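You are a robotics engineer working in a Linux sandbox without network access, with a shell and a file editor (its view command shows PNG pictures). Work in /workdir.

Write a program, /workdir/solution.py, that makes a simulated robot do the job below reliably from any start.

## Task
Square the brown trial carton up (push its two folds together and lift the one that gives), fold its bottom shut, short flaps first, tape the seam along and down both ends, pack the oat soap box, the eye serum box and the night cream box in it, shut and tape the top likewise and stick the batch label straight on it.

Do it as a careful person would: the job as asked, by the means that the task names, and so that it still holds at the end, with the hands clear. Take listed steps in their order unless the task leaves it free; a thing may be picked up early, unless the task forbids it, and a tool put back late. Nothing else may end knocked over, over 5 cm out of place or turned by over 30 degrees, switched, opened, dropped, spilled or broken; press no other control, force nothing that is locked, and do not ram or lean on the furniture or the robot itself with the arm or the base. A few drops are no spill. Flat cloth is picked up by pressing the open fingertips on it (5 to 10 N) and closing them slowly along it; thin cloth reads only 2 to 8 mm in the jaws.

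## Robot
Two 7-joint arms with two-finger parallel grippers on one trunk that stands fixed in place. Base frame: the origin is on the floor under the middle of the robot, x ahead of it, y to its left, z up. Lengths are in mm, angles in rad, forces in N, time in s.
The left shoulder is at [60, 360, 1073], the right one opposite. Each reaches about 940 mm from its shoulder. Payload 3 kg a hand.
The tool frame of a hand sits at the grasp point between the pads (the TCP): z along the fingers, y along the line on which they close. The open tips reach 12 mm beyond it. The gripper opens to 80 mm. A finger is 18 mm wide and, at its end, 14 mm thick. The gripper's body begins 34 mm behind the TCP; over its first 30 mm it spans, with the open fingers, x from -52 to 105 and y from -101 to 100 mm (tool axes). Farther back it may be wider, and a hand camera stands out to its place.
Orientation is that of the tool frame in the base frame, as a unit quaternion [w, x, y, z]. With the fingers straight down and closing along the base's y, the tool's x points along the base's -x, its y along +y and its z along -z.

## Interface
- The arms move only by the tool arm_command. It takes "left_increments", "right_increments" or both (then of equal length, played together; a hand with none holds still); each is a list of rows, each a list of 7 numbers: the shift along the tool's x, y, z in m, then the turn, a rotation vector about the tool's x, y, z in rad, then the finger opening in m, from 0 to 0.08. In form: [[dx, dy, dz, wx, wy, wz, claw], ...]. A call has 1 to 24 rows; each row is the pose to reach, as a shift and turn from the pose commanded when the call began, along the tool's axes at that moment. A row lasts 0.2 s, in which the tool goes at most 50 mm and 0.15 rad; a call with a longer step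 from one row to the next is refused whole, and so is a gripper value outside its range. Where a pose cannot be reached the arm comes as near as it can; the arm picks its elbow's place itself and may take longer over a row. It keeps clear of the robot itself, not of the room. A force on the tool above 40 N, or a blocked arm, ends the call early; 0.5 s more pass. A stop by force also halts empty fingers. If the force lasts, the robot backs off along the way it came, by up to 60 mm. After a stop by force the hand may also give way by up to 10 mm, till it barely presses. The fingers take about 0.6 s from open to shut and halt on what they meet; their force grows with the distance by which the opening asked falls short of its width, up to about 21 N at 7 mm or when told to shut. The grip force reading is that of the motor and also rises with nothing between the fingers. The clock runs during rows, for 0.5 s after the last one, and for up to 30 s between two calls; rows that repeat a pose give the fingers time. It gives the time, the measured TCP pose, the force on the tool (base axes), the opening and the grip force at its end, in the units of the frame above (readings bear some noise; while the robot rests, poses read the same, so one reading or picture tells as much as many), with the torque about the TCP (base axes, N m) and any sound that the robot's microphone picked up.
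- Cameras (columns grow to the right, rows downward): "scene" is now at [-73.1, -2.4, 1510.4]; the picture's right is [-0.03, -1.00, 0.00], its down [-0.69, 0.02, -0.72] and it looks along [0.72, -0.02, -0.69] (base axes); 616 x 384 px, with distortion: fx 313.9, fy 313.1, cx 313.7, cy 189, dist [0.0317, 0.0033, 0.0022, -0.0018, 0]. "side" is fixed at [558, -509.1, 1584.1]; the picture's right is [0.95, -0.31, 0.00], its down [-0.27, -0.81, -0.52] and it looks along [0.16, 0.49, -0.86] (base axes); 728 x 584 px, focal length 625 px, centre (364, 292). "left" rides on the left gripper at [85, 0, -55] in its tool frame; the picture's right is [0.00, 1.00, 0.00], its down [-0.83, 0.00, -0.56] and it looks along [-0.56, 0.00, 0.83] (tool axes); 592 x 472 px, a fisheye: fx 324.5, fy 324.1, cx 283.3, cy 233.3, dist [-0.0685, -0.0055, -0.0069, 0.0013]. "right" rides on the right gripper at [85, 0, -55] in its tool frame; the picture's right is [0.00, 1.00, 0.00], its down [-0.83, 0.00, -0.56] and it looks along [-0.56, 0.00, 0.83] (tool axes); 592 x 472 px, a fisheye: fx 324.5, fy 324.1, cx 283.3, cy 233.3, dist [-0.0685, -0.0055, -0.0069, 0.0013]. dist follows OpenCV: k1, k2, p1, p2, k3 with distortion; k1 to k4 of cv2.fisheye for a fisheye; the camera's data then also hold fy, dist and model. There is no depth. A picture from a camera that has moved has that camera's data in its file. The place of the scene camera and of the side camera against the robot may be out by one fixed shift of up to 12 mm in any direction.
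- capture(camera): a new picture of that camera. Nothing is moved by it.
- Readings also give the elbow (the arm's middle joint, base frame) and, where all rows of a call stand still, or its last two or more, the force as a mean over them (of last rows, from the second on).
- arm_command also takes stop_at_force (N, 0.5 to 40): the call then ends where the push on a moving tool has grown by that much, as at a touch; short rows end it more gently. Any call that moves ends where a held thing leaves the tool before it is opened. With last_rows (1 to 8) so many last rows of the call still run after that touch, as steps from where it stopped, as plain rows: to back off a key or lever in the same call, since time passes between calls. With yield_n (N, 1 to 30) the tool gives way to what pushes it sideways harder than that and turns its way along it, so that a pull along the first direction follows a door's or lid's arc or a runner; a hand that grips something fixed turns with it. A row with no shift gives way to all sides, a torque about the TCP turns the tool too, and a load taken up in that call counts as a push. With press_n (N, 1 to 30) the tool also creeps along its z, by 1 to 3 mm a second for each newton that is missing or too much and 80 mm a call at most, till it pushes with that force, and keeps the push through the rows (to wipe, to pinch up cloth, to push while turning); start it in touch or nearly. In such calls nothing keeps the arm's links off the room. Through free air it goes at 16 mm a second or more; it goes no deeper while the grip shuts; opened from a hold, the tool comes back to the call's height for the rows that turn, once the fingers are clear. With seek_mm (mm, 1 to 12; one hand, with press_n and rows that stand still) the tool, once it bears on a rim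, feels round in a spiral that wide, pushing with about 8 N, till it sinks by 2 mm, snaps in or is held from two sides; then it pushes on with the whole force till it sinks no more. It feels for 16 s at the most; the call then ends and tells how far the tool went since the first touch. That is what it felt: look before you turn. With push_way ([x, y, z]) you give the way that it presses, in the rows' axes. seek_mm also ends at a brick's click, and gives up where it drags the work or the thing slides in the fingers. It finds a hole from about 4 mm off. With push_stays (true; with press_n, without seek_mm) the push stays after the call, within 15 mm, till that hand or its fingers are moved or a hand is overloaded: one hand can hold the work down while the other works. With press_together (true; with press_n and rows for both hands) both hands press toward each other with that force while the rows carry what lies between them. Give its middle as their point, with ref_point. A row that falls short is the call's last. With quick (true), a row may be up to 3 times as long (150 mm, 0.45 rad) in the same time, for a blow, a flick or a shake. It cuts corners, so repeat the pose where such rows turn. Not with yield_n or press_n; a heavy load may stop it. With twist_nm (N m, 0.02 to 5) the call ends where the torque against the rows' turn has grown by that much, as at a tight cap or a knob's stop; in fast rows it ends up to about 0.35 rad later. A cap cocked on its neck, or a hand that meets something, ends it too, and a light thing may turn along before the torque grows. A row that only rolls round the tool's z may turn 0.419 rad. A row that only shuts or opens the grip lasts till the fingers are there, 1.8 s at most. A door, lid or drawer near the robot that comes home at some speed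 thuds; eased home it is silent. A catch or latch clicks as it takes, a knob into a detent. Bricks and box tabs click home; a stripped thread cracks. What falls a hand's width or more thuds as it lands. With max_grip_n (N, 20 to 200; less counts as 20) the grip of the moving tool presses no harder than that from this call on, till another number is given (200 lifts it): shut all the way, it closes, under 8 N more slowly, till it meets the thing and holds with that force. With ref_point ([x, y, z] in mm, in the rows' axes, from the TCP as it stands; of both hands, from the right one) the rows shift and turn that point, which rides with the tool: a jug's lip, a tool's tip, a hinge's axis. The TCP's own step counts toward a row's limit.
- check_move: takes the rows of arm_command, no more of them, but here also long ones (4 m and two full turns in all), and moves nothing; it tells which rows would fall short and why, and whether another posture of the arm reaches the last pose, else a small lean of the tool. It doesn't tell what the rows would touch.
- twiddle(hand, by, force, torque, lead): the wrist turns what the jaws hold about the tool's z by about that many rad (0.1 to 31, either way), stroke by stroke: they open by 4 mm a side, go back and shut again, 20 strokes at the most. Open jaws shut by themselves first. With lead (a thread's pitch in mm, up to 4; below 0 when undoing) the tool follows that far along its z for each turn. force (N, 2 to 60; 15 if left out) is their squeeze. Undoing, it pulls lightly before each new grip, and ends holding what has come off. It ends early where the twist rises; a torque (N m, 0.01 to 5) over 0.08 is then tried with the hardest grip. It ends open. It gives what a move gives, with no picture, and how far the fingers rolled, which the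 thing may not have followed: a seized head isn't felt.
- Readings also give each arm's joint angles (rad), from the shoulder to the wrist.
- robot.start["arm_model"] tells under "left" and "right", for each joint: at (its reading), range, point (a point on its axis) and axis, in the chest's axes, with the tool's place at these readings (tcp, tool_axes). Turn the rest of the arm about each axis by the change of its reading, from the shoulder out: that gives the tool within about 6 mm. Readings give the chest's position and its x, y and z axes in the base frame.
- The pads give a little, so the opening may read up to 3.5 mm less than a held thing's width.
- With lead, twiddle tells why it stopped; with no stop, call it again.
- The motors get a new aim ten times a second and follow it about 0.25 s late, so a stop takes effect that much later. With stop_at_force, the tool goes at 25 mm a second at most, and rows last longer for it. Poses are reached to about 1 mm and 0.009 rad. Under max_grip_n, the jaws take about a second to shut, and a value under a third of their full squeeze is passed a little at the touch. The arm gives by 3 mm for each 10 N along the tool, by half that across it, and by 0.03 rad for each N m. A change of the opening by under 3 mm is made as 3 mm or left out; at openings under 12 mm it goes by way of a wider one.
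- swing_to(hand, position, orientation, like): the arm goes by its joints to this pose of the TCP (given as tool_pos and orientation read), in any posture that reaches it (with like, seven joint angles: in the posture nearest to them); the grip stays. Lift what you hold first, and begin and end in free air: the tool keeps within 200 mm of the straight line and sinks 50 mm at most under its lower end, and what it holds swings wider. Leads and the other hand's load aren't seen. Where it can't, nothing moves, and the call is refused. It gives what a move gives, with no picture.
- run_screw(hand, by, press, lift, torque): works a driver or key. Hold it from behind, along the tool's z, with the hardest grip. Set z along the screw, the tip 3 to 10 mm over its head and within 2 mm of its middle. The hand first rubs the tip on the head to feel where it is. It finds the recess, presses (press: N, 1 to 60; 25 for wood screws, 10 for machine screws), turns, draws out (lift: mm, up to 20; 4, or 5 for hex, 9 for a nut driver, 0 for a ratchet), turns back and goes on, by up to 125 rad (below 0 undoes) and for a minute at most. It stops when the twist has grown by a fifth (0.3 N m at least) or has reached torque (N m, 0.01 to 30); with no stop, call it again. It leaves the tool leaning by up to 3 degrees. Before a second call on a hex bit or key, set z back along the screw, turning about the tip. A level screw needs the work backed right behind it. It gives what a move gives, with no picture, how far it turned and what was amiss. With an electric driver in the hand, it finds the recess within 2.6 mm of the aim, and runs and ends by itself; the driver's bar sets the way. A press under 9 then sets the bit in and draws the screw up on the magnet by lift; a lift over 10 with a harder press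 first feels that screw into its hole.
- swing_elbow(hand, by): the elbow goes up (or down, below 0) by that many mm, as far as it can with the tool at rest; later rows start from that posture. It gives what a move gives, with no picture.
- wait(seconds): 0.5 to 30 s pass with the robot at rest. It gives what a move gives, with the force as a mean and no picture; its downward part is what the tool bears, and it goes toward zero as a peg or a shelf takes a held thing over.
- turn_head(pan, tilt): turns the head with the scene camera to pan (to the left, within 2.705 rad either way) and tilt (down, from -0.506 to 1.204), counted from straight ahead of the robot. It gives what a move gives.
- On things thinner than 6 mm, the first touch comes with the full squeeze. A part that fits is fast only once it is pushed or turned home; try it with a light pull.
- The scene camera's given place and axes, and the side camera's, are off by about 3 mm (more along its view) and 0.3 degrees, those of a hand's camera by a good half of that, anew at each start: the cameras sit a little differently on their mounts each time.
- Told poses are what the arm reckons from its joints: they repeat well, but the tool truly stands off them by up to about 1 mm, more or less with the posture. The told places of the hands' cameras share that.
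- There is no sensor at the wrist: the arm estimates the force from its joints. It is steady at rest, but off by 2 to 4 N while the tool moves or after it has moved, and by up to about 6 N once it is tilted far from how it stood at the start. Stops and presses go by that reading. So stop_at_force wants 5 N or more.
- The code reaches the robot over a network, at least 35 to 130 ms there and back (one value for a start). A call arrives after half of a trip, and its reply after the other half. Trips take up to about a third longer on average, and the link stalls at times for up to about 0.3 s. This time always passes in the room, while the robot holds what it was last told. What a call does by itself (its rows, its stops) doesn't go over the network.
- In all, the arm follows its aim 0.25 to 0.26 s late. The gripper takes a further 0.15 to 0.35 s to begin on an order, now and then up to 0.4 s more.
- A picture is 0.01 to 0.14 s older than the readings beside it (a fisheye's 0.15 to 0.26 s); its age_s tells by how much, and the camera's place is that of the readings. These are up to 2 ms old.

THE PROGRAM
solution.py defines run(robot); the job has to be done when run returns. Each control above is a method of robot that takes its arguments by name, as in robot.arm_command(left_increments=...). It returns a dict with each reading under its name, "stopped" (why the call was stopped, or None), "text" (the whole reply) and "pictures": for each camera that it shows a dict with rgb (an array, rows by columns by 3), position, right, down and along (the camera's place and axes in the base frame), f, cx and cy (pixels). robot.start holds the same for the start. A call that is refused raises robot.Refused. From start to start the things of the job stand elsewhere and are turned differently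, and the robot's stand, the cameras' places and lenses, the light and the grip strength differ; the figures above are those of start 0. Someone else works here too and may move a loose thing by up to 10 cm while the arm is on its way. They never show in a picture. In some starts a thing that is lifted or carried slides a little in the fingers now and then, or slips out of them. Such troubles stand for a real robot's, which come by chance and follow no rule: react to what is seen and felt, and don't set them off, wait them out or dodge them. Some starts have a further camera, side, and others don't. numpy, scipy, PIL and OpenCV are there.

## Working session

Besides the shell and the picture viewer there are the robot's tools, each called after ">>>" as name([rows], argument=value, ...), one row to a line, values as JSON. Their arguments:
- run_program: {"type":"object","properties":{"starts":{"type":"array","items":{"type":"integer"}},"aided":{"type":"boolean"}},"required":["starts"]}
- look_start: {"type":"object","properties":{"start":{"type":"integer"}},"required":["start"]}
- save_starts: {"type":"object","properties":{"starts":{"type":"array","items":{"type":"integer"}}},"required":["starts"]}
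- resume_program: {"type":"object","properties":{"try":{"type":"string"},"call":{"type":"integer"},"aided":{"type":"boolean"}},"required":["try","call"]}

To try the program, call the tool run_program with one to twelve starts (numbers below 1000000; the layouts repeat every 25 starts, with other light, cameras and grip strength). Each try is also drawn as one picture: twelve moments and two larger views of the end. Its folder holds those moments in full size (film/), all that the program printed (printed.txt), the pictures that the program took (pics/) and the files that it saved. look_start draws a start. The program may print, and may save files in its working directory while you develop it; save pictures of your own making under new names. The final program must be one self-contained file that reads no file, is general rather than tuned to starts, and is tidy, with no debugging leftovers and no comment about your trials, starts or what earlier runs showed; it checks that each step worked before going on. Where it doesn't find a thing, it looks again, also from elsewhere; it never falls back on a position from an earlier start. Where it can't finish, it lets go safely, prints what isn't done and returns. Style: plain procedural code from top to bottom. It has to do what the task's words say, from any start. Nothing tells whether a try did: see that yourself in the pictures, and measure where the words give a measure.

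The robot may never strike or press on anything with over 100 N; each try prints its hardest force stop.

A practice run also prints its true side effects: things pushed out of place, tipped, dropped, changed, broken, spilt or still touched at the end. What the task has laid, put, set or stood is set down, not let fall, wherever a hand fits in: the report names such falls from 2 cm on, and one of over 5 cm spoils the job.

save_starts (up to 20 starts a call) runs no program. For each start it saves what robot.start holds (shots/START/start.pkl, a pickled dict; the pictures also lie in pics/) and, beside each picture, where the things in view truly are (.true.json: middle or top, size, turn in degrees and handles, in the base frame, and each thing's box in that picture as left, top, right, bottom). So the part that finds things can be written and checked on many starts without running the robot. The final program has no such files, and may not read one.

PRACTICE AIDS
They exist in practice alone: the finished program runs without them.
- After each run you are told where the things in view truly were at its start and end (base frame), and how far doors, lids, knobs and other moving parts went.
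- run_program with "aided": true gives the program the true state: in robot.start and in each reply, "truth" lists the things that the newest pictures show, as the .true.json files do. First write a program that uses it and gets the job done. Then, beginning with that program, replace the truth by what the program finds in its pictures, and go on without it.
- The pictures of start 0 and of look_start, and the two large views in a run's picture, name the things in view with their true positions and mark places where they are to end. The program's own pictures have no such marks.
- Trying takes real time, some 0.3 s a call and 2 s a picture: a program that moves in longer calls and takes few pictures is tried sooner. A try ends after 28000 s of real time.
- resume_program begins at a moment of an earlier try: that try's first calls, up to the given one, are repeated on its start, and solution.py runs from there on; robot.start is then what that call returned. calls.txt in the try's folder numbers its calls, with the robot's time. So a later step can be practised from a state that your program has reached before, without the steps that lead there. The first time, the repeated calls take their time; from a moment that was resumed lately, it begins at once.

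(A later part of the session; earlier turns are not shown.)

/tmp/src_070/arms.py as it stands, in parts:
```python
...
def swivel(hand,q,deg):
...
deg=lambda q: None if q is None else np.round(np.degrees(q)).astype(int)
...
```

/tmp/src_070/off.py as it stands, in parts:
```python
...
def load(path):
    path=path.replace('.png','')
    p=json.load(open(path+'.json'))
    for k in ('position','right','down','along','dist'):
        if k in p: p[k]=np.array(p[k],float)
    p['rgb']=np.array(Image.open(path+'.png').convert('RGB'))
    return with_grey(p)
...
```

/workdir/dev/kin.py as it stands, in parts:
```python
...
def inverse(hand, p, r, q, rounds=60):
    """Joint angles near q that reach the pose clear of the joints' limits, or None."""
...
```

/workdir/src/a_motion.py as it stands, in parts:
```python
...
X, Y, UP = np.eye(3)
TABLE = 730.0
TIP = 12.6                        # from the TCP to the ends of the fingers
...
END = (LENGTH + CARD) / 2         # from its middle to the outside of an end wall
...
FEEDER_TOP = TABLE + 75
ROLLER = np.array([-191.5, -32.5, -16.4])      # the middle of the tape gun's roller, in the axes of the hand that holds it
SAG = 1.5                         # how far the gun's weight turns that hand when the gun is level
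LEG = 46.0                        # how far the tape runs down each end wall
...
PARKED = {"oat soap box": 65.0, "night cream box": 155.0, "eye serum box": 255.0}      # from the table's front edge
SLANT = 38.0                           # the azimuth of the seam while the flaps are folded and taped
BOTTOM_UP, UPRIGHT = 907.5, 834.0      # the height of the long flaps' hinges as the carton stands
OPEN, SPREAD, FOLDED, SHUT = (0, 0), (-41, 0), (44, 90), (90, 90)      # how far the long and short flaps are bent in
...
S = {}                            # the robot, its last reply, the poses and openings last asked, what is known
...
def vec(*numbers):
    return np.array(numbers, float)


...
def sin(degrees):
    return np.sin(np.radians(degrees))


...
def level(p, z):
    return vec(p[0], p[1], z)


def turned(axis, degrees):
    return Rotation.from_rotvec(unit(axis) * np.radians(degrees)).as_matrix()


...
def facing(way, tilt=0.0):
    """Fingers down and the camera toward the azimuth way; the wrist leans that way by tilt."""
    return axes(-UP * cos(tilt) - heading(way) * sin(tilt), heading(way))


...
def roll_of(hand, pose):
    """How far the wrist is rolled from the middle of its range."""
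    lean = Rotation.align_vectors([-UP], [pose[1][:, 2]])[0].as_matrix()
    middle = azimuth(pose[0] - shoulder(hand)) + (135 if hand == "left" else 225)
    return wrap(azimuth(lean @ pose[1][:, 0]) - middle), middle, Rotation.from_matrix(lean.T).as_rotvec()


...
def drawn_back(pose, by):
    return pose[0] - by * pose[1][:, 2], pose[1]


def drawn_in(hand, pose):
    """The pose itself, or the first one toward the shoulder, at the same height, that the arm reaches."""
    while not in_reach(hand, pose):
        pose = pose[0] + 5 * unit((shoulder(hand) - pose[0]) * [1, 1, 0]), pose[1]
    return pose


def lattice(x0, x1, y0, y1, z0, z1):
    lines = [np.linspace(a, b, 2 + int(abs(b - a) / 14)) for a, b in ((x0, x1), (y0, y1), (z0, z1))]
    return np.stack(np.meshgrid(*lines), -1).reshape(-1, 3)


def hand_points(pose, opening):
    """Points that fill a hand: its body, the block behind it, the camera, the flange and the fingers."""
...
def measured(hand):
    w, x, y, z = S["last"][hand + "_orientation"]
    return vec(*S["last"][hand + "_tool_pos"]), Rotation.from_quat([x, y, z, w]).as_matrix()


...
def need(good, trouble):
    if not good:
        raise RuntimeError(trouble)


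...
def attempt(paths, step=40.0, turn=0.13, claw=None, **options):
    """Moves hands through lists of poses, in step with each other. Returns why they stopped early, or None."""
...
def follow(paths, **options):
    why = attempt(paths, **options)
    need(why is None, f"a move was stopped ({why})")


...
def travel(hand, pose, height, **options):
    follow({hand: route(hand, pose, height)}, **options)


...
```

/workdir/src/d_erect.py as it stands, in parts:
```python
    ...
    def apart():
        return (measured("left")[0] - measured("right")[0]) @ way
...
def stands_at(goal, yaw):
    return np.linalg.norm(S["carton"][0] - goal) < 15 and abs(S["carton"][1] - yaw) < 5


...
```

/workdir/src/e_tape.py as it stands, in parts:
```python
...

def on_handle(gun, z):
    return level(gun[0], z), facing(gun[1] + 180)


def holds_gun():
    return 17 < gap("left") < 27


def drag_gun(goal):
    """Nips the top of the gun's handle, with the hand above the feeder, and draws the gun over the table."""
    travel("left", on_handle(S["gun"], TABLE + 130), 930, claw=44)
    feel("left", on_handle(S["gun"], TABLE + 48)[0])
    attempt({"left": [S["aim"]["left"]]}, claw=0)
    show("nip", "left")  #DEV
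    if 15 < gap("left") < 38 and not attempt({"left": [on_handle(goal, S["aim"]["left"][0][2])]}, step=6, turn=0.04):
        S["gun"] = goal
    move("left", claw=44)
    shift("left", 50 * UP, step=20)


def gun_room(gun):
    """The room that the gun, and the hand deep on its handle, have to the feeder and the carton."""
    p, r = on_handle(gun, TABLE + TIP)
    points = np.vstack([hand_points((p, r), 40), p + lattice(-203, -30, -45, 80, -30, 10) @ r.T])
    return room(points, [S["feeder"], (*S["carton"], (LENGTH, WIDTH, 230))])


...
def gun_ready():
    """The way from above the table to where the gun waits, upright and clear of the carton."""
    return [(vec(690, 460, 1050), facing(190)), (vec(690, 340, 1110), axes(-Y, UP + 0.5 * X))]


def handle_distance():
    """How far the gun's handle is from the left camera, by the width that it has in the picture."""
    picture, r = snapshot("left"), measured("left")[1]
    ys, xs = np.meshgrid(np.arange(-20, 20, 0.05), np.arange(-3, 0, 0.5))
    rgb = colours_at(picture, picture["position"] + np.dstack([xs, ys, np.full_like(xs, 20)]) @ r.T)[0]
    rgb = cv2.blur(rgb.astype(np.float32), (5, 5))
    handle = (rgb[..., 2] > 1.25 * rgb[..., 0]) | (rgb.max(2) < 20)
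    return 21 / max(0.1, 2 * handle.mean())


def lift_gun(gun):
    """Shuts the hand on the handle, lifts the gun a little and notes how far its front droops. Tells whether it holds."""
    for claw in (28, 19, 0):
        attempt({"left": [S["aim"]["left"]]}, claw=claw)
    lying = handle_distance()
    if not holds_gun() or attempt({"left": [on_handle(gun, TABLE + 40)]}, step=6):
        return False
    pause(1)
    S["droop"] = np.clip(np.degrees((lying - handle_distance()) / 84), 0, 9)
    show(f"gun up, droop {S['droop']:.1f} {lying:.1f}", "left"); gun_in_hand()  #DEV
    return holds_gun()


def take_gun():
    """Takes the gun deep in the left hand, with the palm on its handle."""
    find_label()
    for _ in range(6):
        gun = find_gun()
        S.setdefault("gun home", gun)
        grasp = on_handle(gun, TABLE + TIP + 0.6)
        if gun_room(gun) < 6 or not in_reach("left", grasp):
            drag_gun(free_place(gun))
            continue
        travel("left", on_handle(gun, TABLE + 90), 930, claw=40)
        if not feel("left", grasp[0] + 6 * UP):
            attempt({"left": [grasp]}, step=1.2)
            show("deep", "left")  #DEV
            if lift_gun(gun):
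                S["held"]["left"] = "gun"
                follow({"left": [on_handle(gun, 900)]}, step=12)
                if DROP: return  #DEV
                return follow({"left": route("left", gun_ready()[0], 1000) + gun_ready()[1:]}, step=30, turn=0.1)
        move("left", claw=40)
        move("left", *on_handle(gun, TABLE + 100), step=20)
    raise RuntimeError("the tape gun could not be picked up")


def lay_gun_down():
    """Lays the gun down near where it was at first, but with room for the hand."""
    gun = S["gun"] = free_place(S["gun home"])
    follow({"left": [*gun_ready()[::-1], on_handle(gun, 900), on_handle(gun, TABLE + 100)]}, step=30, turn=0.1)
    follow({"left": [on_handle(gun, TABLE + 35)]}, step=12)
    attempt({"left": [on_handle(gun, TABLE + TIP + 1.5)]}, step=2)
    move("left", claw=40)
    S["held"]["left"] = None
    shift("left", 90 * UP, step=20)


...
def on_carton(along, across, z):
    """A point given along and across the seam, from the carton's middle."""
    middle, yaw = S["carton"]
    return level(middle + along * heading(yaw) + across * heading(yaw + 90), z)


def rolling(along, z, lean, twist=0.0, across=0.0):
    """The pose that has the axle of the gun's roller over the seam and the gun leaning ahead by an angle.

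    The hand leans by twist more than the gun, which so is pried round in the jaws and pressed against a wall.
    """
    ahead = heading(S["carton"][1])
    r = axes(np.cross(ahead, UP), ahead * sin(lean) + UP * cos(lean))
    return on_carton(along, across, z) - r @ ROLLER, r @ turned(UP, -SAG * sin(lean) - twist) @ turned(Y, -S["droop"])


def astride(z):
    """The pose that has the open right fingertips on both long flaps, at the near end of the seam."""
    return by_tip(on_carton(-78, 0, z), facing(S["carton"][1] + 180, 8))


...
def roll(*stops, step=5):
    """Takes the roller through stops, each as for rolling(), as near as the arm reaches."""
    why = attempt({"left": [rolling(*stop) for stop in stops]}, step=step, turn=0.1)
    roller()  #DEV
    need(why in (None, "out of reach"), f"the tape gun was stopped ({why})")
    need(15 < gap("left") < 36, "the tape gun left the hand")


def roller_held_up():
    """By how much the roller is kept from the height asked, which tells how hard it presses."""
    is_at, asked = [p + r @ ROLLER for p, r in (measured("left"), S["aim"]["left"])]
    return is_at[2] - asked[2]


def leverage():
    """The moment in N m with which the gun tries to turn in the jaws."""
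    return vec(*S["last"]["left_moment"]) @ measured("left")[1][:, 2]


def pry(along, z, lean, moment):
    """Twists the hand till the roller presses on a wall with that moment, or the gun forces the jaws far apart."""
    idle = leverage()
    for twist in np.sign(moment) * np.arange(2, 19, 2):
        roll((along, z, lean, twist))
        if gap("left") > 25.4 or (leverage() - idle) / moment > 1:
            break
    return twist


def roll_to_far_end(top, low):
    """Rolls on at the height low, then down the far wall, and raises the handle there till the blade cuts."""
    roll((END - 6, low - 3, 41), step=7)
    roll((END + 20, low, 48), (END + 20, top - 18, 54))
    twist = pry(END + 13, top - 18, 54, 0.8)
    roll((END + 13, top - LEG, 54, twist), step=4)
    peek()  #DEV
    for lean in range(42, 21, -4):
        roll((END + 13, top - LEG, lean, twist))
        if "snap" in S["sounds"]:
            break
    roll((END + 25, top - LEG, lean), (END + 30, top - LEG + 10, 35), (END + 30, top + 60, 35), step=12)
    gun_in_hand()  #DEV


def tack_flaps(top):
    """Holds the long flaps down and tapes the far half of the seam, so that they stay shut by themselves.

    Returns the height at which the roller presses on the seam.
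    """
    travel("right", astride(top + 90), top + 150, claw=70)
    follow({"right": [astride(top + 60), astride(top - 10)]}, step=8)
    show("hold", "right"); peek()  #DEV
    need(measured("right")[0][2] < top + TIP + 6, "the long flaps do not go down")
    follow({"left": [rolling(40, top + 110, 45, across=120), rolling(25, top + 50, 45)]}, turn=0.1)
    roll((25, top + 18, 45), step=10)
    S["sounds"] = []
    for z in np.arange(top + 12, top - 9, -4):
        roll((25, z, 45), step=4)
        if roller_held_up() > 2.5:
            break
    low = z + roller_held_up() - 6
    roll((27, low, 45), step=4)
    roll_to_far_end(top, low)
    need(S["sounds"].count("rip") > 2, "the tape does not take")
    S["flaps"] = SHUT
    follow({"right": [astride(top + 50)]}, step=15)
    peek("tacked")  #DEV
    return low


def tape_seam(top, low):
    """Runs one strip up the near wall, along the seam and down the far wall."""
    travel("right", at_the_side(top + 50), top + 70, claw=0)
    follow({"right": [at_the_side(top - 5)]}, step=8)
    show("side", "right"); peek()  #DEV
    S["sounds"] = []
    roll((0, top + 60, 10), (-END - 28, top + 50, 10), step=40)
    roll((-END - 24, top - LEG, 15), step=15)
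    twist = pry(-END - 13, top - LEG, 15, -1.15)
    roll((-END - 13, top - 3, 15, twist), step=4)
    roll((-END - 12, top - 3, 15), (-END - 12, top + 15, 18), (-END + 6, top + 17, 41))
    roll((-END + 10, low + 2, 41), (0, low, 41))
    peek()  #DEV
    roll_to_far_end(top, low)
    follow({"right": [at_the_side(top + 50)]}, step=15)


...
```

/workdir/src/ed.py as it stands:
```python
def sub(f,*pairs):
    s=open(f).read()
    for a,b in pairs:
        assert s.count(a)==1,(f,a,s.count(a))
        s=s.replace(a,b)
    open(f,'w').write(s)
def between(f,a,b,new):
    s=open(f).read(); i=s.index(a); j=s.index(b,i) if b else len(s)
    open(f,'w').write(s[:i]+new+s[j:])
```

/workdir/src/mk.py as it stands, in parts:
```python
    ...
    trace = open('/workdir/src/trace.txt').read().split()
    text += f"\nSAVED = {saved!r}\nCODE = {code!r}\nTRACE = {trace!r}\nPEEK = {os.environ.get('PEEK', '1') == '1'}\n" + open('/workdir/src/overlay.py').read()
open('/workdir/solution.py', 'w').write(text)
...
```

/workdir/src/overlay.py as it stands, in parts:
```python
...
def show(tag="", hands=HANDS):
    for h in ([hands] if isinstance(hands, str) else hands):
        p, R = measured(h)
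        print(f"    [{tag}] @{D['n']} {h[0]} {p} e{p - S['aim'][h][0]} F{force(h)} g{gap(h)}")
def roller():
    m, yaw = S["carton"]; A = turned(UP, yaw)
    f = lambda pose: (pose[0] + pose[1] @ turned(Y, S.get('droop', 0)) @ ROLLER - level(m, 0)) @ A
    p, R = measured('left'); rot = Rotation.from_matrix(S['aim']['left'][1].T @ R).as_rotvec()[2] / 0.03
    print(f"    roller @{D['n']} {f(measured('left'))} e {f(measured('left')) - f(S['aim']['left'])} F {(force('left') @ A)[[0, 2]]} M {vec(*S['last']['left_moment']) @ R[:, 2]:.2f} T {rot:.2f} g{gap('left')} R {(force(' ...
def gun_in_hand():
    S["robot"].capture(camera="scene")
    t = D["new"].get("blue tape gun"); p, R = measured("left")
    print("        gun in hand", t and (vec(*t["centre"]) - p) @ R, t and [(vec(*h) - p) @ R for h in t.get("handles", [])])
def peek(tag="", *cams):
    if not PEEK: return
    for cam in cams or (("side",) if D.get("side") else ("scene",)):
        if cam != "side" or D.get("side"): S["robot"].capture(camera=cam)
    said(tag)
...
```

```bash
cd /workdir/src; cat ed.py; python3 - <<'E'
exec(open('/workdir/src/ed.py').read())
sub('a_motion.py',
('''ROLLER = np.array([-191.5, -32.5, -16.4])      # the middle of the tape gun's roller, in the axes of the hand that holds it
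SAG = 1.5 ''','''ROLLER = np.array([-191.5, -32.5, -15.4])      # the tape gun's roller, from the hand that holds it, in the gun's axes
COCKED = 7.5                      # that hand's lean on the handle, whose end so rests against it under the gun's weight
SAG = 1.5 '''))
sub('e_tape.py',
('''def on_handle(gun, z):
    return level(gun[0], z), facing(gun[1] + 180)
''','''def on_handle(gun, z, tilt=COCKED):
    return level(gun[0], z), facing(gun[1] + 180, tilt)
'''),
('on_handle(S["gun"], TABLE + 130), 930','on_handle(S["gun"], TABLE + 130, 0), 930'),
('on_handle(goal, S["aim"]["left"][0][2])]','on_handle(goal, S["aim"]["left"][0][2], 0)]'),
('''    p, r = on_handle(gun, TABLE + TIP)
    points = np.vstack([hand_points((p, r), 40), p + lattice(-203, -30, -45, 80, -30, 10) @ r.T])
''','''    p, r = on_handle(gun, TABLE + TIP, 0)
    points = np.vstack([hand_points(on_handle(gun, p[2]), 40), p + lattice(-203, -30, -45, 80, -30, 10) @ r.T])
'''),
('grasp = on_handle(gun, TABLE + TIP + 0.6)','grasp = on_handle(gun, TABLE + TIP + 1.7)'),
('''    follow({"left": [*gun_ready()[::-1], on_handle(gun, 900), on_handle(gun, TABLE + 100)]}, step=30, turn=0.1)
''','''    high = [drawn_in("left", (level(p, 1200), r)) for p, r in (S["aim"]["left"], gun_ready()[1])]
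    follow({"left": [*high, *gun_ready()[::-1], on_handle(gun, 900), on_handle(gun, TABLE + 100)]}, step=30, turn=0.1)
'''),
('on_handle(gun, TABLE + TIP + 1.5)]}, step=2)','on_handle(gun, TABLE + TIP + 2.6)]}, step=2)'),
('''def pry(along, z, lean, moment):
    """Twists the hand till the roller presses on a wall with that moment, or the gun forces the jaws far apart."""
    idle = leverage()
    for twist in np.sign(moment) * np.arange(2, 19, 2):
''','''def pry(along, z, lean, moment, most):
    """Twists the hand till the roller presses on a wall with that moment, or the gun forces the jaws far apart."""
    idle = leverage()
    for twist in np.sign(moment) * np.arange(2, most + 1, 2):
'''),
('''    roll((END + 20, low, 48), (END + 20, top - 18, 54))
    twist = pry(END + 13, top - 18, 54, 0.8)
    roll((END + 13, top - LEG, 54, twist), step=4)
''','''    roll((END + 20, low, 48), (END + 20, top - 18, 51))
    twist = pry(END + 13, top - 18, 51, 0.8, 6)
    roll((END + 13, top - LEG, 51, twist), step=4)
'''),
('15, -1.15)','15, -1.15, 18)'),
)
between('e_tape.py','def handle_distance','def take_gun','''def lift_gun(gun):
    """Shuts the hand on the handle and lifts the gun a little. Tells whether it holds."""
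    for claw in (28, 19, 0):
        attempt({"left": [S["aim"]["left"]]}, claw=claw)
    return holds_gun() and not attempt({"left": [on_handle(gun, TABLE + 40)]}, step=6) and holds_gun()


''')
between('e_tape.py','def tack_flaps','def tape_seam','''def touch_seam(top):
    """Lowers the roller on the seam. Returns the height at which it presses there.

    Where the tape does not take, the gun has swung aside in the jaws, and the hand tries other leans.
    """
    for S["cocked"] in COCKED + vec(0, 3.5, -3.5, -7):
        roll((25, top + 22, 45), step=10)
        gun_in_hand()  #DEV
        S["sounds"] = []
        for z in np.arange(top + 12, top - 9, -4):
            roll((25, z, 45), step=4)
            if roller_held_up() > 2.5:
                break
        low = z + roller_held_up() - 6
        roll((27, low, 45), step=4)
        if "rip" in S["sounds"]:
            return low
        roll((25, top + 22, 45), step=10)
    raise RuntimeError("the tape does not take")


def tack_flaps(top):
    """Holds the long flaps down and tapes the far half of the seam, so that they stay shut by themselves.

    Returns the height at which the roller presses on the seam.
    """
    travel("right", astride(top + 90), top + 150, claw=70)
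    follow({"right": [astride(top + 60), astride(top - 10)]}, step=8)
    show("hold", "right"); peek()  #DEV
    need(measured("right")[0][2] < top + TIP + 6, "the long flaps do not go down")
    follow({"left": [rolling(40, top + 110, 45, across=120), rolling(25, top + 50, 45)]}, turn=0.1)
    low = touch_seam(top)
    roll_to_far_end(top, low)
    S["flaps"] = SHUT
    follow({"right": [astride(top + 50)]}, step=15)
    peek("tacked")  #DEV
    return low


''')
sub('e_tape.py',
('''    return on_carton(along, across, z) - r @ ROLLER, r @ turned(UP, -SAG * sin(lean) - twist) @ turned(Y, -S["droop"])''',
'''    return on_carton(along, across, z) - r @ ROLLER, r @ turned(UP, -SAG * sin(lean) - twist) @ turned(Y, -S["cocked"])'''),
('''                S["held"]["left"] = "gun"
''','''                S["held"]["left"], S["cocked"] = "gun", COCKED
                gun_in_hand()  #DEV
'''))
sub('overlay.py',("S.get('droop', 0)","S.get('cocked', 0)"),
('''t and [(vec(*h) - p) @ R for h in t.get("handles", [])])''','''t and [(vec(*h) - p) @ R for h in t.get("handles", [])], t and t.get("handles") and "droop %.1f" % np.degrees((((vec(*t["centre"]) - vec(*t["handles"][0])) @ R)[2] + 0.7) / 94))'''))
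sub('d_erect.py',('< 15 and abs(S["carton"][1] - yaw) < 5','< 13 and abs(S["carton"][1] - yaw) < 3.5'))
sub('a_motion.py',('SLANT = 38.0 ','SLANT = 39.0 '))
E
./mk.py dev '
top=BOTTOM_UP+1.5
S["cocked"]=COCKED
low=tack_flaps(top)
tape_seam(top, low)
roll((END+30, top+60, 50), step=20)
for tw in range(6,20,2):
    roll((END+30, top+60, 54, tw))
    print([l for l in S["last"]["text"].split("\n") if not re.match(r"(left|right)_|chest|head|time", l)], np.degrees(S["last"]["left_joint angles"]))
' 077_start14 tack_flaps; grep -n "droop" *.py | cut -c1-80
```

```text
def sub(f,*pairs):
    s=open(f).read()
    for a,b in pairs:
        assert s.count(a)==1,(f,a,s.count(a))
        s=s.replace(a,b)
    open(f,'w').write(s)
def between(f,a,b,new):
    s=open(f).read(); i=s.index(a); j=s.index(b,i) if b else len(s)
    open(f,'w').write(s[:i]+new+s[j:])
resume 077_start14 call 237
overlay.py:50:    print("        gun in hand", t and (vec(*t["centre"]) - p) @ R
```

>>> resume_program(try="077_start14", call=237, aided=true)

```text
start 14: the program ran to its end; ended at 574 s after 57 calls; force stops 0; side effects: tc gun is still touched; picture: runs/082_start14/film.png
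truly, at the start (base frame, mm): brown trial carton middle [699.0, 92.0, 732.0], turned -84.0 degrees; oat soap box middle [766.0, -399.0, 745.0], turned -45.0 degrees; brown trial carton inside top [655.0, 87.0, 808.0], turned -84.0 degrees; eye serum box middle [888.0, -244.0, 747.0], turned 36.0 degrees; night cream box middle [671.0, -263.0, 750.0], turned -152.0 degrees; batch label middle [713.0, 311.0, 805.0], turned -93.0 degrees; label feeder middle [739.0, 310.0, 767.0], turned -93.0 degrees; brown trial carton left bottom flap middle [611.0, 118.0, 738.0], turned to 0.0 degrees (shut 90.0, open 0.0); brown trial carton right bottom flap middle [634.0, -101.0, 734.0], turned to -0.0 degrees (shut 90.0, open 0.0); brown trial carton left wall middle [696.0, 127.0, 738.0], turned to 2.0 degrees (shut 90.0, open 0.0); brown trial carton front bottom flap middle [611.0, 82.0, 732.0], turned to 0.0 degrees (shut 90.0, open 0.0); brown trial carton back bottom flap middle [627.0, -67.0, 741.0], turned to 0.0 degrees (shut 90.0, open 0.0); brown trial carton right wall middle [719.0, -92.0, 734.0], turned to 2.0 degrees (shut 90.0, open 0.0); brown trial carton back wall middle [715.0, -57.0, 741.0], turned to 178.0 degrees (shut 90.0, open 0.0); brown trial carton left top flap middle [780.0, 136.0, 738.0], turned to 0.0 degrees (shut 90.0, open 0.0); brown trial carton front top flap middle [788.0, 101.0, 732.0], turned to 0.0 degrees (shut 90.0, open 0.0)
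truly, at the end (base frame, mm): brown trial carton middle [644.0, 116.0, 856.0], turned -142.0 degrees; oat soap box middle [659.0, -510.0, 745.0], turned 1.0 degrees; brown trial carton inside top [691.0, 56.0, 901.0], turned -142.0 degrees; eye serum box middle [846.0, -510.0, 747.0], turned 0.0 degrees; night cream box middle [747.0, -509.0, 750.0], turned 180.0 degrees; batch label middle [713.0, 311.0, 805.0], turned -93.0 degrees; brown trial carton back bottom flap middle [713.0, 24.0, 907.0], turned to 90.3 degrees (shut 90.0, open 0.0); blue tape gun middle [856.0, 184.0, 1088.0], turned -141.0 degrees; brown trial carton back wall middle [736.0, -7.0, 856.0], turned to 91.0 degrees (shut 90.0, open 0.0); brown trial carton right bottom flap middle [632.0, 9.0, 903.0], turned to 90.6 degrees (shut 90.0, open 0.0); brown trial carton front bottom flap middle [667.0, 86.0, 907.0], turned to 90.3 degrees (shut 90.0, open 0.0); brown trial carton right wall middle [602.0, -14.0, 856.0], turned to 89.0 degrees (shut 90.0, open 0.0); brown trial carton left wall middle [778.0, 123.0, 856.0], turned to 89.0 degrees (shut 90.0, open 0.0); brown trial carton back top flap middle [736.0, -6.0, 768.0], turned to 0.9 degrees (shut 90.0, open 0.0); brown trial carton right top flap middle [602.0, -14.0, 772.0], turned to -0.0 degrees (shut 90.0, open 0.0); brown trial carton left top flap middle [778.0, 123.0, 772.0], turned to 0.0 degrees (shut 90.0, open 0.0)
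truly, parts that move: brown trial carton left bottom flap turns from 90 (shut) to 0 (open) degrees: 0 at the start, 0 to 90.3 on the way, 90.1 at the end; brown trial carton right bottom flap turns from 90 (shut) to 0 (open) degrees: -0 at the start, -0 to 90.6 on the way, 90.6 at the end; brown trial carton left wall turns from 90 (shut) to 0 (open) degrees: 2 at the start, 2 to 89 on the way, 89 at the end; brown trial carton front bottom flap turns from 90 (shut) to 0 (open) degrees: 0 at the start, 0 to 90.3 on the way, 90.3 at the end; brown trial carton back bottom flap turns from 90 (shut) to 0 (open) degrees: 0 at the start, 0 to 90.3 on the way, 90.3 at the end; brown trial carton right wall turns from 90 (shut) to 0 (open) degrees: 2 at the start, 2 to 89 on the way, 89 at the end; brown trial carton back wall turns from 90 (shut) to 0 (open) degrees: 178 at the start, 91 to 178 on the way, 91 at the end; brown trial carton left top flap turns from 90 (shut) to 0 (open) degrees: 0 at the start, 0 to 0 on the way, 0 at the end
['left hand out of reach, approached as far as the arm can: row 1 (row 1: joint 7 at its end (1 is at the shoulder); short by 3.0 mm and 0.087 rad)', "left joints allow a turn about the tool's z of: [END @294 t=574.1 real=164
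```

```bash
cd /workdir; cat runs/082_start14/log.txt | cut -c1-400
```

```text
> tack_flaps @237 t=482
    [hold] @239 r [630.2   4.5 922.2] e[ 1.3  0.8 10.7] F[-3.8 -0.1 18.1] g68.2
    T  @240 bb=90 bt=1 bw=91 fb=90 ft=1 lb=90 rb=91 rt=-0 rw=89 | C [644.0, 116.0, 856.0] y-142 t90 | inside [691.0, 56.0, 901.0] y-142 tNone
    roller @242 [ 21.7  -0.2 933.2] e [-0.4 -0.2  0.1] F [-0.5 -5.5] M 0.17 T -0.00 g22.0 R [-4.1 16.9] 
        gun in hand [-55.2  16.2  -9.3] [array([ 37.6,  -1.8, -21.2])] droop 7.7
    roller @244 [ 20.9  -0.8 924.2] e [-1.1 -0.8  1.1] F [ 1.1 -4. ] M 0.02 T -0.16 g22.0 R [-3.7 16.8] 
    roller @245 [ 18.5  -0.4 924.2] e [-3.6 -0.4  5.1] F [0.9 1.7] M -0.48 T -0.69 g22.0 R [-3.4 16.5] r
    roller @246 [ 18.9  -0.5 923.8] e [-5.2 -0.5  5.6] F [0.3 0.3] M -0.67 T -0.92 g22.0 R [-3.6 16.9] r
    roller @247 [ 96.7  -0.4 921.1] e [-7.4 -0.4  6.3] F [0.6 4.3] M -1.11 T -1.23 g22.3 R [-3.6 16.8] rrr
    roller @248 [130.8   0.4 892.4] e [ 0.8  0.4 -1.3] F [ 1.6 -5.1] M 0.20 T 0.23 g22.0 R [-3.6 16.6] rrrr
    roller @249 [122.6   1.8 896.2] e [ 4.5  1.8 -2.1] F [ 4.  -7.5] M 0.82 T 0.65 g22.3 R [-4.4 16.7] rrrrr
    roller @250 [118.2   1.7 900.6] e [ 4.8  1.7 -2.6] F [ 5.2 -6.5] M 0.76 T 0.87 g22.9 R [-5.1 17.4] rrrrr
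    roller @251 [114.3   1.7 905.3] e [ 5.5  1.7 -2.9] F [ 3.5 -6.8] M 0.60 T 0.87 g23.6 R [-5.2 17.1] rrrrr
    roller @252 [114.4   1.  877.6] e [ 5.6  1.  -2.5] F [ 6.6 -6.8] M 0.59 T 0.89 g23.6 R [-4.3 17.2] rrrrrr
    T  @253 bb=90 bt=1 bw=91 fb=90 ft=1 lb=90 rb=91 rt=-0 rw=89 | C [644.0, 116.0, 856.0] y-142 t90 | inside [691.0, 56.0, 901.0] y-142 tNone
    roller @254 [110.6   1.4 875.8] e [ 3.9  1.4 -1.1] F [ 4.6 -5.9] M 0.78 T 0.54 g23.6 R [-4.2 17.1] rrrrrr
   ** 255 heard: snap
    roller @255 [111.1   0.6 874.5] e [ 5.   0.6 -0.9] F [ 4.7 -6. ] M 0.88 T 0.54 g23.6 R [-4.6 17. ] rrrrrrs
    roller @256 [140.2   0.2 970.3] e [-0.1  0.2  0.1] F [ 0.3 -6.6] M 0.19 T 0.05 g22.3 R [-4.4 17. ] rrrrrrs
        gun in hand [-57.8  13.6  -8.4] [array([ 35.2,  -0.3, -21.1])] droop 8.2
    T tacked @259 bb=90 bt=1 bw=91 fb=90 lb=90 lw=89 rb=91 rt=-0 rw=89 | mid [690.   54.5 856. ] az 37.9 | C [644.0, 116.0, 856.0] y-142 t90 | inside [691.0, 55.0, 901.0] y-142 tNone
> tape_seam @259 t=517
    [side] @261 r [733.4   0.4 923.5] e[ 2.4  0.6 10.6] F[-2.6 -0.4 18.4] g0.0
    T  @262 bb=90 bt=1 bw=91 fb=90 lb=90 lt=0 lw=89 rb=91 rw=89 | mid [690.5  54.5 856. ] az 37.7 | C [644.0, 116.0, 856.0] y-142 t90 | inside [691.0, 55.0, 901.0] y-142 tNone
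    roller @263 [-141.7    0.2  958.7] e [ 0.1  0.2 -0.3] F [ 1.2 -5.6] M 0.00 T 0.02 g22.0 R [-1.6 18.1] 
    roller @264 [-139.3    0.   863.6] e [-1.   0.   0.4] F [ 1.1 -6.1] M 0.04 T 0.01 g22.0 R [-1.5 17.9] 
    roller @265 [-126.    -0.4  862.5] e [-5.4 -0.4 -0.1] F [-4.  -5.7] M -0.44 T -0.51 g22.0 R [-1.6 17.8] 
    roller @266 [-122.1   -0.3  862.5] e [-8.3 -0.3  0.3] F [-4.2 -4.7] M -0.63 T -0.92 g22.0 R [-1.5 17.8] 
    roller @267 [-115.9   -0.5  862.3] e [-8.9 -0.5  0.1] F [-4.4 -6.5] M -1.05 T -0.92 g22.6 R [-1.6 17.6] 
    roller @268 [-111.2   -0.1  861.4] e [-11.   -0.1  -0.9] F [-5.3 -6.2] M -1.04 T -1.23 g23.2 R [-1.5 17.7] 
    roller @269 [-103.4   -0.9  862. ] e [-9.9 -0.9 -0.7] F [-5.9 -5.7] M -1.10 T -1.10 g23.9 R [-1.6 17.4] 
    roller @270 [-96.6  -1.  862.5] e [-9.9 -1.  -0.8] F [-6.6 -4.6] M -1.16 T -1.16 g24.5 R [-1.5 17.6] 
    roller @271 [-96.4  -0.9 905.3] e [-9.7 -0.9 -1. ] F [-5.5 -8. ] M -1.00 T -1.06 g24.5 R [-1.6 17.5] rr
    roller @273 [-110.7   -0.3  928.3] e [-0.9 -0.3  0.5] F [ 2.3 -5.1] M 0.34 T -0.09 g22.0 R [-1.6 18.2] rr
    roller @274 [ -9.5  -0.7 925. ] e [-6.6 -0.7  7.1] F [-0.3  2.9] M -0.97 T -1.25 g22.3 R [-1.9 17.9] rrrrr
    T  @275 bb=90 bt=1 bw=91 fb=90 lb=90 lt=0 lw=89 rb=91 rw=89 | mid [690.5  54.5 856. ] az 37.7 | C [644.0, 116.0, 856.0] y-142 t90 | inside [691.0, 56.0, 901.0] y-142 tNone
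    roller @276 [ 97.1   0.1 922.7] e [-7.   0.1  7.8] F [-1.2  3.7] M -0.98 T -1.29 g22.6 R [-1.8 18.5] rrrrrrrr
    roller @277 [130.4   0.4 892.8] e [ 0.4  0.4 -0.8] F [ 1.  -4.2] M 0.20 T 0.10 g22.3 R [-2.  18.4] rrrrrrrrr
    roller @278 [122.8   1.  896.3] e [ 4.6  1.  -2. ] F [ 5.5 -4. ] M 0.64 T 0.67 g22.9 R [-2.  18.3] rrrrrrrrrr
    roller @279 [118.4   1.5 901. ] e [ 5.   1.5 -2.2] F [ 5.9 -5.7] M 0.68 T 0.82 g23.6 R [-2.  18.9] rrrrrrrrrr
    roller @280 [114.    1.9 905.8] e [ 5.1  1.9 -2.4] F [ 6.2 -6.6] M 0.81 T 0.76 g24.2 R [-2. 19.] rrrrrrrrrr
    roller @281 [114.    1.2 878.6] e [ 5.2  1.2 -1.6] F [ 7.6 -4.8] M 0.69 T 0.76 g24.2 R [-2.1 19. ] rrrrrrrrrrr
    T  @282 bb=90 bt=1 bw=91 fb=90 lb=90 lt=0 lw=89 rb=91 rw=89 | mid [690.5  54.5 856. ] az 37.7 | C [644.0, 116.0, 856.0] y-142 t90 | inside [691.0, 56.0, 901.0] y-142 tNone
   ** 283 heard: snap
    roller @283 [110.4   0.4 876.3] e [ 3.7  0.4 -0.6] F [ 5.1 -5.6] M 0.63 T 0.47 g24.2 R [-2.  18.9] rrrrrrrrrrrs
    roller @284 [140.2   0.1 970.4] e [-0.2  0.1  0.1] F [ 0.3 -6.3] M 0.17 T 0.04 g22.6 R [-2.5 19.1] rrrrrrrrrrrs
        gun in hand [-64.   13.5  -8.4] [array([ 29.3,  -0.7, -19.8])] droop 7.4
    roller @287 [140.   -0.1 971.4] e [-0.1 -0.1 -0.1] F [ 1.1 -5.4] M 0.10 T 0.11 g22.6 R [-1.2 -0.9] rrrrrrrrrrrs
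   !! 288 ['left hand out of reach, approached as far as the arm can: row 1 (row 1: joint 7 at its end (1 is at the shoulder); short by 5.0 mm and 0.052 rad)']
    roller @288 [140.4   0.1 970.7] e [0. 0. 0.] F [ 0.8 -5.1] M 0.04 T 0.00 g22.6 R [-1.7 -0.8] rrrrrrrrrrrs
['left hand out of reach, approached as far as the arm can: row 1 (row 1: joint 7 at its end (1 is at the shoulder); short by 5.0 mm and 0.052 rad)', "left joints allow a turn about the tool's z of: [5.585, 0.0]"] [ -5.2  47.9  12.8  63.6  90.4  51.9 118.7]
   !! 289 ['left hand out of reach, approached as far as the arm can: row 1 (row 1: joint 7 at its end (1 is at the shoulder); short by 4.0 mm and 0.07 rad)']
    roller @289 [139.9  -0.7 971.4] e [0. 0. 0.] F [ 0.5 -6.4] M 0.03 T 0.00 g22.6 R [-1.7 -0.9] rrrrrrrrrrrs
['left hand out of reach, approached as far as the arm can: row 1 (row 1: joint 7 at its end (1 is at the shoulder); short by 4.0 mm and 0.07 rad)', "left joints allow a turn about the tool's z of: [5.585, 0.0]"] [ -5.3  48.   12.9  63.5  90.5  51.9 118.8]
   !! 290 ['left hand out of reach, approached as far as the arm can: row 1 (row 1: joint 7 at its end (1 is at the shoulder); short by 4.0 mm and 0.07 rad)']
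    roller @290 [138.9  -0.3 970.5] e [0. 0. 0.] F [ 0.9 -6.9] M 0.06 T 0.00 g22.6 R [-1.8 -0.8] rrrrrrrrrrrs
['left hand out of reach, approached as far as the arm can: row 1 (row 1: joint 7 at its end (1 is at the shoulder); short by 4.0 mm and 0.07 rad)', "left joints allow a turn about the tool's z of: [5.585, 0.0]"] [ -5.3  47.8  13.   63.8  90.6  51.9 118.5]
   !! 291 ['left hand out of reach, approached as far as the arm can: row 1 (row 1: joint 7 at its end (1 is at the shoulder); short by 4.0 mm and 0.087 rad)']
    roller @291 [138.1  -0.6 970.9] e [0. 0. 0.] F [ 0.8 -6.5] M 0.11 T 0.00 g22.6 R [-1.7 -0.9] rrrrrrrrrrrs
['left hand out of reach, approached as far as the arm can: row 1 (row 1: joint 7 at its end (1 is at the shoulder); short by 4.0 mm and 0.087 rad)', "left joints allow a turn about the tool's z of: [5.585, 0.0]"] [ -5.4  48.   13.1  63.7  90.8  52.  118.9]
   !! 292 ['left hand out of reach, approached as far as the arm can: row 1 (row 1: joint 7 at its end (1 is at the shoulder); short by 3.0 mm and 0.07 rad)']
    roller @292 [137.7  -0.  971.1] e [0. 0. 0.] F [-1.  -6.1] M 0.14 T 0.00 g22.6 R [-1.7 -0.8] rrrrrrrrrrrs
['left hand out of reach, approached as far as the arm can: row 1 (row 1: joint 7 at its end (1 is at the shoulder); short by 3.0 mm and 0.07 rad)', "left joints allow a turn about the tool's z of: [5.585, 0.0]"] [ -5.5  47.8  13.1  64.   90.8  52.  118.8]
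   !! 293 ['left hand out of reach, approached as far as the arm can: row 1 (row 1: joint 7 at its end (1 is at the shoulder); short by 3.0 mm and 0.087 rad)']
    roller @293 [137.   -0.1 970.1] e [0. 0. 0.] F [ 0.7 -4.4] M 0.13 T 0.00 g22.6 R [-1.7 -0.8] rrrrrrrrrrrs
['left hand out of reach, approached as far as the arm can: row 1 (row 1: joint 7 at its end (1 is at the shoulder); short by 3.0 mm and 0.087 rad)', "left joints allow a turn about the tool's z of: [5.585, 0.0]"] [ -5.6  47.8  13.3  64.3  91.1  52.1 118.5]
   !! 294 ['left hand out of reach, approached as far as the arm can: row 1 (row 1: joint 7 at its end (1 is at the shoulder); short by 3.0 mm and 0.087 rad)']
    roller @294 [135.5  -0.4 972. ] e [0. 0. 0.] F [ 0.4 -7.1] M 0.27 T 0.00 g22.6 R [-1.7 -0.8] rrrrrrrrrrrs
['left hand out of reach, approached as far as the arm can: row 1 (row 1: joint 7 at its end (1 is at the shoulder); short by 3.0 mm and 0.087 rad)', "left joints allow a turn about the tool's z of: [5.585, 0.0]"] [ -5.7  47.5  13.4  64.7  91.5  51.8 118.7]
END @294 t=574.1 real=164
```

```bash
cd /workdir; sed -n '/STEP 10/,$p' runs/077_start0/log.txt | cut -c1-220 | head -40; grep -E "^(40[0-9]|41[0-9]|42[0-9]) " runs/077_start0/joints.txt | sed 's/\[.*|//' | cut -c1-110; python3 -c "
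import pickle
m=pickle.load(open('shots/0/start.pkl','rb'))['arm_model']
print(m.keys(), m['left'].keys()); print(m['left']['joints'][0] if 'joints' in m['left'] else m['left'])
import numpy as np
for h in ('left','right'): print([np.degrees(j['range']).round().tolist() for j in m[h]['joints']])
"
```

```text
STEP 10 pack the oat soap box @407 t=868
    fit [655.9  55.3  39.9] 0.98
    T  @410 bt=-41 bw=92 ft=-40 lt=0 rt=-0 rw=88 | C [706.0, -4.0, 782.0] y-142 t90 | inside [658.0, 56.0, 738.0] y-142 tNone
    inside oat soap box []
> take_box @412 t=873
    box oat soap box (array([ 626.2, -514.8]), -1, 52.0) true ([626.0, -514.0, 745.0], -180.0, 0)
    grip 16.1
> stow @419 t=888
   !! 421 ['right hand out of reach, approached as far as the arm can: row 18 (row 18: joint 1 at its end (1 is at the shoulder); short by 11.0 mm and 0.07 rad)']
    TROUBLE pack a move was stopped (out of reach) 421
    T trouble @422 bb=90 bt=-41 bw=92 fb=90 ft=-40 lt=0 lw=88 rb=90 rt=-0 rw=88 | mid [656.5  54.5 782. ] az 38.5 | C [706.0, -4.0, 782.0] y-142 t90 | inside [658.0, 56.0, 738.0] y-142 tNone
   !! 425 ['right hand out of reach, approached as far as the arm can: row 3 (row 3: joint 1 at its end (1 is at the shoulder); short by 14.0 mm and 0.0 rad)']
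    fit [655.8  55.4  39.9] 0.979
    T  @438 bt=-41 bw=92 ft=-40 lt=0 rt=-0 rw=88 | C [706.0, -4.0, 782.0] y-142 t90 | inside [658.0, 56.0, 738.0] y-142 tNone
    inside oat soap box []
> take_box @440 t=937
    box oat soap box (array([ 627., -516.]), 179, 52.0) true ([627.0, -515.0, 745.0], 180.0, 0)
    grip 16.7
> stow @447 t=952
   !! 449 ['right hand out of reach, approached as far as the arm can: row 18 (row 18: joint 1 at its end (1 is at the shoulder); short by 11.0 mm and 0.07 rad)']
    TROUBLE pack a move was stopped (out of reach) 449
    T trouble @450 bb=90 bt=-41 bw=92 fb=90 ft=-40 lt=0 lw=88 rb=90 rt=-0 rw=88 | mid [656.5  54.5 782. ] az 38.5 | C [706.0, -4.0, 782.0] y-142 t90 | inside [658.0, 56.0, 738.0] y-142 tNone
   !! 453 ['right hand out of reach, approached as far as the arm can: row 3 (row 3: joint 1 at its end (1 is at the shoulder); short by 14.0 mm and 0.0 rad)']
    fit [656.2  55.3  39.9] 0.979
    T  @466 bt=-41 bw=92 ft=-40 lt=0 rt=-0 rw=88 | C [706.0, -4.0, 782.0] y-142 t90 | inside [658.0, 56.0, 738.0] y-142 tNone
    inside oat soap box []
> take_box @468 t=1000
    box oat soap box (array([ 627., -517.]), 180, 52.0) true ([627.0, -517.0, 745.0], 180.0, 0)
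    grip 15.2
> stow @475 t=1015
   !! 477 ['right hand out of reach, approached as far as the arm can: row 18 (row 18: joint 1 at its end (1 is at the shoulder); short by 11.0 mm and 0.07 rad)']
    TROUBLE pack a move was stopped (out of reach) 477
    T trouble @478 bb=90 bt=-41 bw=92 fb=90 ft=-40 lt=0 lw=88 rb=90 rt=-0 rw=88 | mid [656.5  54.5 782. ] az 38.5 | C [706.0, -4.0, 782.0] y-142 t90 | inside [658.0, 56.0, 738.0] y-142 tNone
Stopped: a move was stopped (out of reach). Not done: pack the oat soap box, pack the night cream box, pack the eye serum box, fold the top shut, tape the top, slide the carton clear, lay the label on, press the label do
   !! 481 ['right hand out of reach, approached as far as the arm can: row 3 (row 3: joint 1 at its end (1 is at the shoulder); short by 14.0 mm and 0.0 rad)']
END @490 t=1053.8 real=1511
400 arm_command  [725.  -29.6 956.4] [-14  67  73  70 -64  83 -77] [ 371 -353 1172]
401 arm_command  [ 519.7 -429.8 1079.7] [-109   46  114  130  -43   76   25] [  64 -577 1317]
402 swing_to  [ 519.8 -429.9 1080. ] [-109   46  114  130  -43   76   25] [  64 -577 1317]
403 swing_to  [ 519.9 -430.  1080. ] [ -9 -14   1 133   0  61  -9] [  61 -359 1400]
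404 arm_command  [ 580.9  -48.1 1205.6] [  19    0   14  103  -10   64 -105] [ 127 -315 1389]
405 arm_command  [ 596.8   56.2 1218. ] [  24   12   19   87  -20   67 -132] [ 180 -276 1365]
406 wait  [ 596.7   55.9 1218.1] [  24   12   19   87  -20   67 -132] [ 180 -276 1365]
408 arm_command  [ 596.9   54.8 1217.9] [  24   12   19   87  -19   67 -132] [ 179 -277 1365]
409 wait  [ 596.9   54.8 1217.9] [  24   12   19   87  -19   67 -132] [ 179 -277 1365]
411 wait  [ 596.9   54.8 1217.9] [  24   12   19   87  -19   67 -132] [ 179 -277 1365]
413 arm_command  [ 557.  -514.1  855.9] [ 125  -22 -145  149    2  -15 -206] [ 201 -480 1342]
414 wait  [ 557.  -514.5  856. ] [ 125  -22 -145  149    2  -15 -206] [ 201 -480 1342]
416 arm_command  [ 588.1 -514.2  812.8] [ 136  -31 -154  141    5  -18 -209] [ 248 -489 1306]
417 arm_command  [ 617.6 -515.1  760.9] [ 143  -41 -159  132    6  -20 -210] [ 290 -498 1260]
418 arm_command  [ 617.7 -514.8  760.9] [ 142  -41 -159  132    5  -20 -210] [ 289 -499 1260]
419 arm_command  [ 617.5 -514.9  808.8] [ 141  -33 -157  136    5  -15 -208] [ 263 -485 1296]
420 arm_command  [ 628.8 -220.7  975.1] [ 141  -15 -128  124   -3   39  -51] [ 204 -393 1364]
421 arm_command  [640.7  63.4 974.3] [164 -80 -92  74 -52  82 102] [ 382 -368 1124]
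423 arm_command  [640.2  63.5 974.8] [164 -80 -92  74 -52  82 102] [ 382 -368 1125]
424 arm_command  [640.2  63.5 974.8] [164 -80 -92  74 -52  82 102] [ 382 -368 1125]
425 arm_command  [641.  61. 989.] [164 -77 -94  74 -49  81 102] [ 380 -368 1139]
426 arm_command  [ 624.8 -352.3  979.8] [ 98 -81 -82 127 -86  76 -69] [ 186 -655 1134]
427 arm_command  [ 617.8 -514.1  801.4] [  85  -81 -110  126 -116   45 -136] [ 110 -682 1094]
428 arm_command  [ 618.4 -515.1  761.3] [  88  -83 -114  123 -121   42 -134] [ 122 -681 1079]
429 arm_command  [ 618.5 -514.9  761.6] [  88  -83 -114  123 -121   42 -134] [ 122 -681 1079]
dict_keys(['left', 'right']) dict_keys(['at', 'range', 'point', 'axis', 'slides', 'tcp', 'tool_axes'])
{'at': [0.09913, 0.17139, 0.04555, 2.05774, -0.00995, 0.91228, 0.15045], 'range': [[-2.86234, 2.86234], [-1.72788, 1.72788], [-2.86234, 2.86234], [0.10472, 3.03687], [-2.86234, 2.86234], [-0.57596, 3.12414], [-3.64774, 2.07694]], 'point': [[60.0, 360.0, 0.0], [60.0, 360.0, 0.0], [113.6, 354.7, 311.4], [194.0, 342.9, 297.3], [544.5, 290.8, 127.7], [544.5, 290.8, 127.7], [631.5, 277.6, 20.8]], 'axis': [[0.0, 0.0, -1.0], [0.0989, 0.9951, 0.0], [-0.1697, 0.0169, -0.9854], [0.1435, 0.9896, -0.0078], [-0.7823, 0.1182, 0.6116], [0.1495, 0.9888, 0.0001], [-0.0005, 0.0, 1.0]], 'slides': [False, False, False, False, False, False, False], 'tcp': [631.6, 277.6, -79.2], 'tool_axes': [[-1.0, -0.0005, -0.0005], [-0.0005, 1.0, 0.0], [0.0005, 0.0, -1.0]]}Traceback (most recent call last):
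  File "<string>", line 6, in <module>
    for h in ('left','right'): print([np.degrees(j['range']).round().tolist() for j in m[h]['joints']])
                                                                                       ~~~~^^^^^^^^^^
KeyError: 'joints'
```

```bash
cd /workdir/src; cat > /tmp/k3.py <<'E'
exec(open('/workdir/src/arms.py').read())
import itertools
for x,y,way in itertools.product((617,665,700,810,855),(-514,-420,-320),(0,-15)):
    pose=vec(x,y,761),facing(way,-30)
    out=[]
    for back in (0,110):
        q=inverse('right',*drawn_back(pose,back),np.radians([-10,20,0,120,0,10,-180]))
        if q is None: out.append(None); continue
        q=swivel('right',q,0); out.append((deg(q).tolist(),round(swivel('right',q,None))))
    print(x,y,way,round(roll_of('right',pose)[0]),*out)
E
python3 /tmp/k3.py; grep -h "table" /workdir/runs/0[4-7]*/log.txt | grep -E "^   table" | sort | uniq -c | sort -k4 -n | awk '{print $3,$4}' | tr '\n' ';'
```

```text
617 -514 0 150 ([-25, 40, 1, 130, -34, -21, -169], 0) ([-33, 21, 1, 140, -62, -16, -147], 1)
617 -514 -15 135 ([-16, 39, 1, 133, 0, -22, -181], 1) ([-17, 18, 1, 149, 0, -17, -180], 0)
617 -420 0 141 ([-10, 38, 1, 136, -10, -24, -179], 1) ([-14, 17, 2, 151, -18, -19, -174], 1)
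617 -420 -15 126 ([-1, 38, -1, 135, 16, -24, -183], 0) ([5, 17, -2, 150, 27, -18, -190], -1)
617 -320 0 131 ([7, 38, -1, 136, 7, -24, -180], -1) ([10, 17, -2, 152, 11, -19, -183], -1)
617 -320 -15 116 ([15, 39, -1, 133, 38, -23, -189], -1) ([24, 21, -2, 142, 69, -18, -214], -1)
665 -514 0 149 ([-25, 44, 1, 118, -49, -15, -153], 1) ([-43, 26, 16, 134, -54, -9, -155], 7)
665 -514 -15 134 ([-13, 42, -1, 124, 0, -16, -179], 0) ([-13, 22, -1, 140, 0, -13, -179], -1)
665 -420 0 141 ([-10, 41, 1, 127, -13, -18, -176], 1) ([-14, 21, 2, 142, -23, -14, -169], 1)
665 -420 -15 126 ([1, 42, -1, 126, 23, -18, -189], -1) ([7, 22, -2, 139, 43, -14, -205], -1)
665 -320 0 131 ([7, 41, -1, 127, 8, -19, -182], 0) ([9, 21, -2, 143, 13, -14, -186], -1)
665 -320 -15 116 ([16, 44, -1, 119, 57, -17, -209], -1) ([42, 26, -24, 137, 53, -9, -197], -11)
700 -514 0 149 ([-29, 48, 7, 111, -51, -9, -153], 6) ([-41, 29, 20, 131, -32, -6, -173], 9)
700 -514 -15 134 ([-12, 45, -1, 117, 3, -12, -180], -1) ([-11, 26, -2, 134, 6, -9, -183], -1)
700 -420 0 140 ([-10, 44, 1, 119, -17, -14, -172], 1) ([-14, 25, 2, 134, -35, -10, -157], 1)
700 -420 -15 125 ([3, 45, -1, 117, 36, -13, -200], -1) ([14, 26, -9, 131, 50, -9, -210], -4)
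700 -320 0 131 ([7, 44, -1, 120, 10, -14, -184], -1) ([10, 24, -2, 136, 18, -11, -191], -1)
700 -320 -15 116 ([24, 47, -11, 113, 55, -10, -203], -9) ([41, 29, -28, 134, 30, -6, -177], -13)
810 -514 0 147 ([-9, 57, 0, 88, 37, 7, -225], 0) ([-10, 38, 1, 107, 39, 7, -227], 0)
810 -514 -15 132 ([-12, 57, -1, 90, -13, 3, -165], -1) ([-12, 37, -1, 110, -14, 2, -163], -1)
810 -420 0 140 ([-3, 55, 1, 93, 24, 2, -206], 1) ([-3, 36, 1, 113, 23, 2, -206], 1)
810 -420 -15 125 ([-7, 55, -1, 91, -40, 5, -134], -1) ([-7, 36, -1, 110, -41, 5, -132], 0)
810 -320 0 132 ([2, 55, -1, 94, -16, 1, -162], -1) ([3, 36, -1, 113, -16, 1, -163], -1)
810 -320 -15 117 ([0, 55, -1, 90, -50, 9, -117], 0) ([2, 36, -1, 108, -49, 10, -117], -1)
855 -514 0 146 ([-10, 64, 1, 75, 22, 12, -210], 1) ([-11, 43, 1, 97, 26, 11, -215], 1)
855 -514 -15 131 ([-11, 64, 0, 76, -8, 10, -168], 0) ([-11, 43, -1, 99, -10, 8, -166], -1)
855 -420 0 139 ([-4, 62, 1, 80, 10, 8, -194], 1) ([-4, 42, 1, 102, 12, 6, -196], 1)
855 -420 -15 124 ([-5, 62, -1, 79, -24, 10, -148], -1) ([-5, 42, -1, 101, -29, 9, -143], 0)
855 -320 0 132 ([3, 62, -1, 81, -6, 8, -172], -1) ([3, 41, -1, 103, -7, 6, -170], -1)
855 -320 -15 117 ([2, 62, -1, 78, -34, 14, -132], -1) ([3, 42, -1, 99, -38, 13, -127], -1)
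556.0 -575.0;592.0 -572.0;550.0 -563.0;553.0 -563.0;595.0 -563.0;544.0 -557.0;604.0 -518.0;553.0 -458.0;547.0 -449.0;559.0 -425.0;550.0 -422.0;541.0 -422.0;
```

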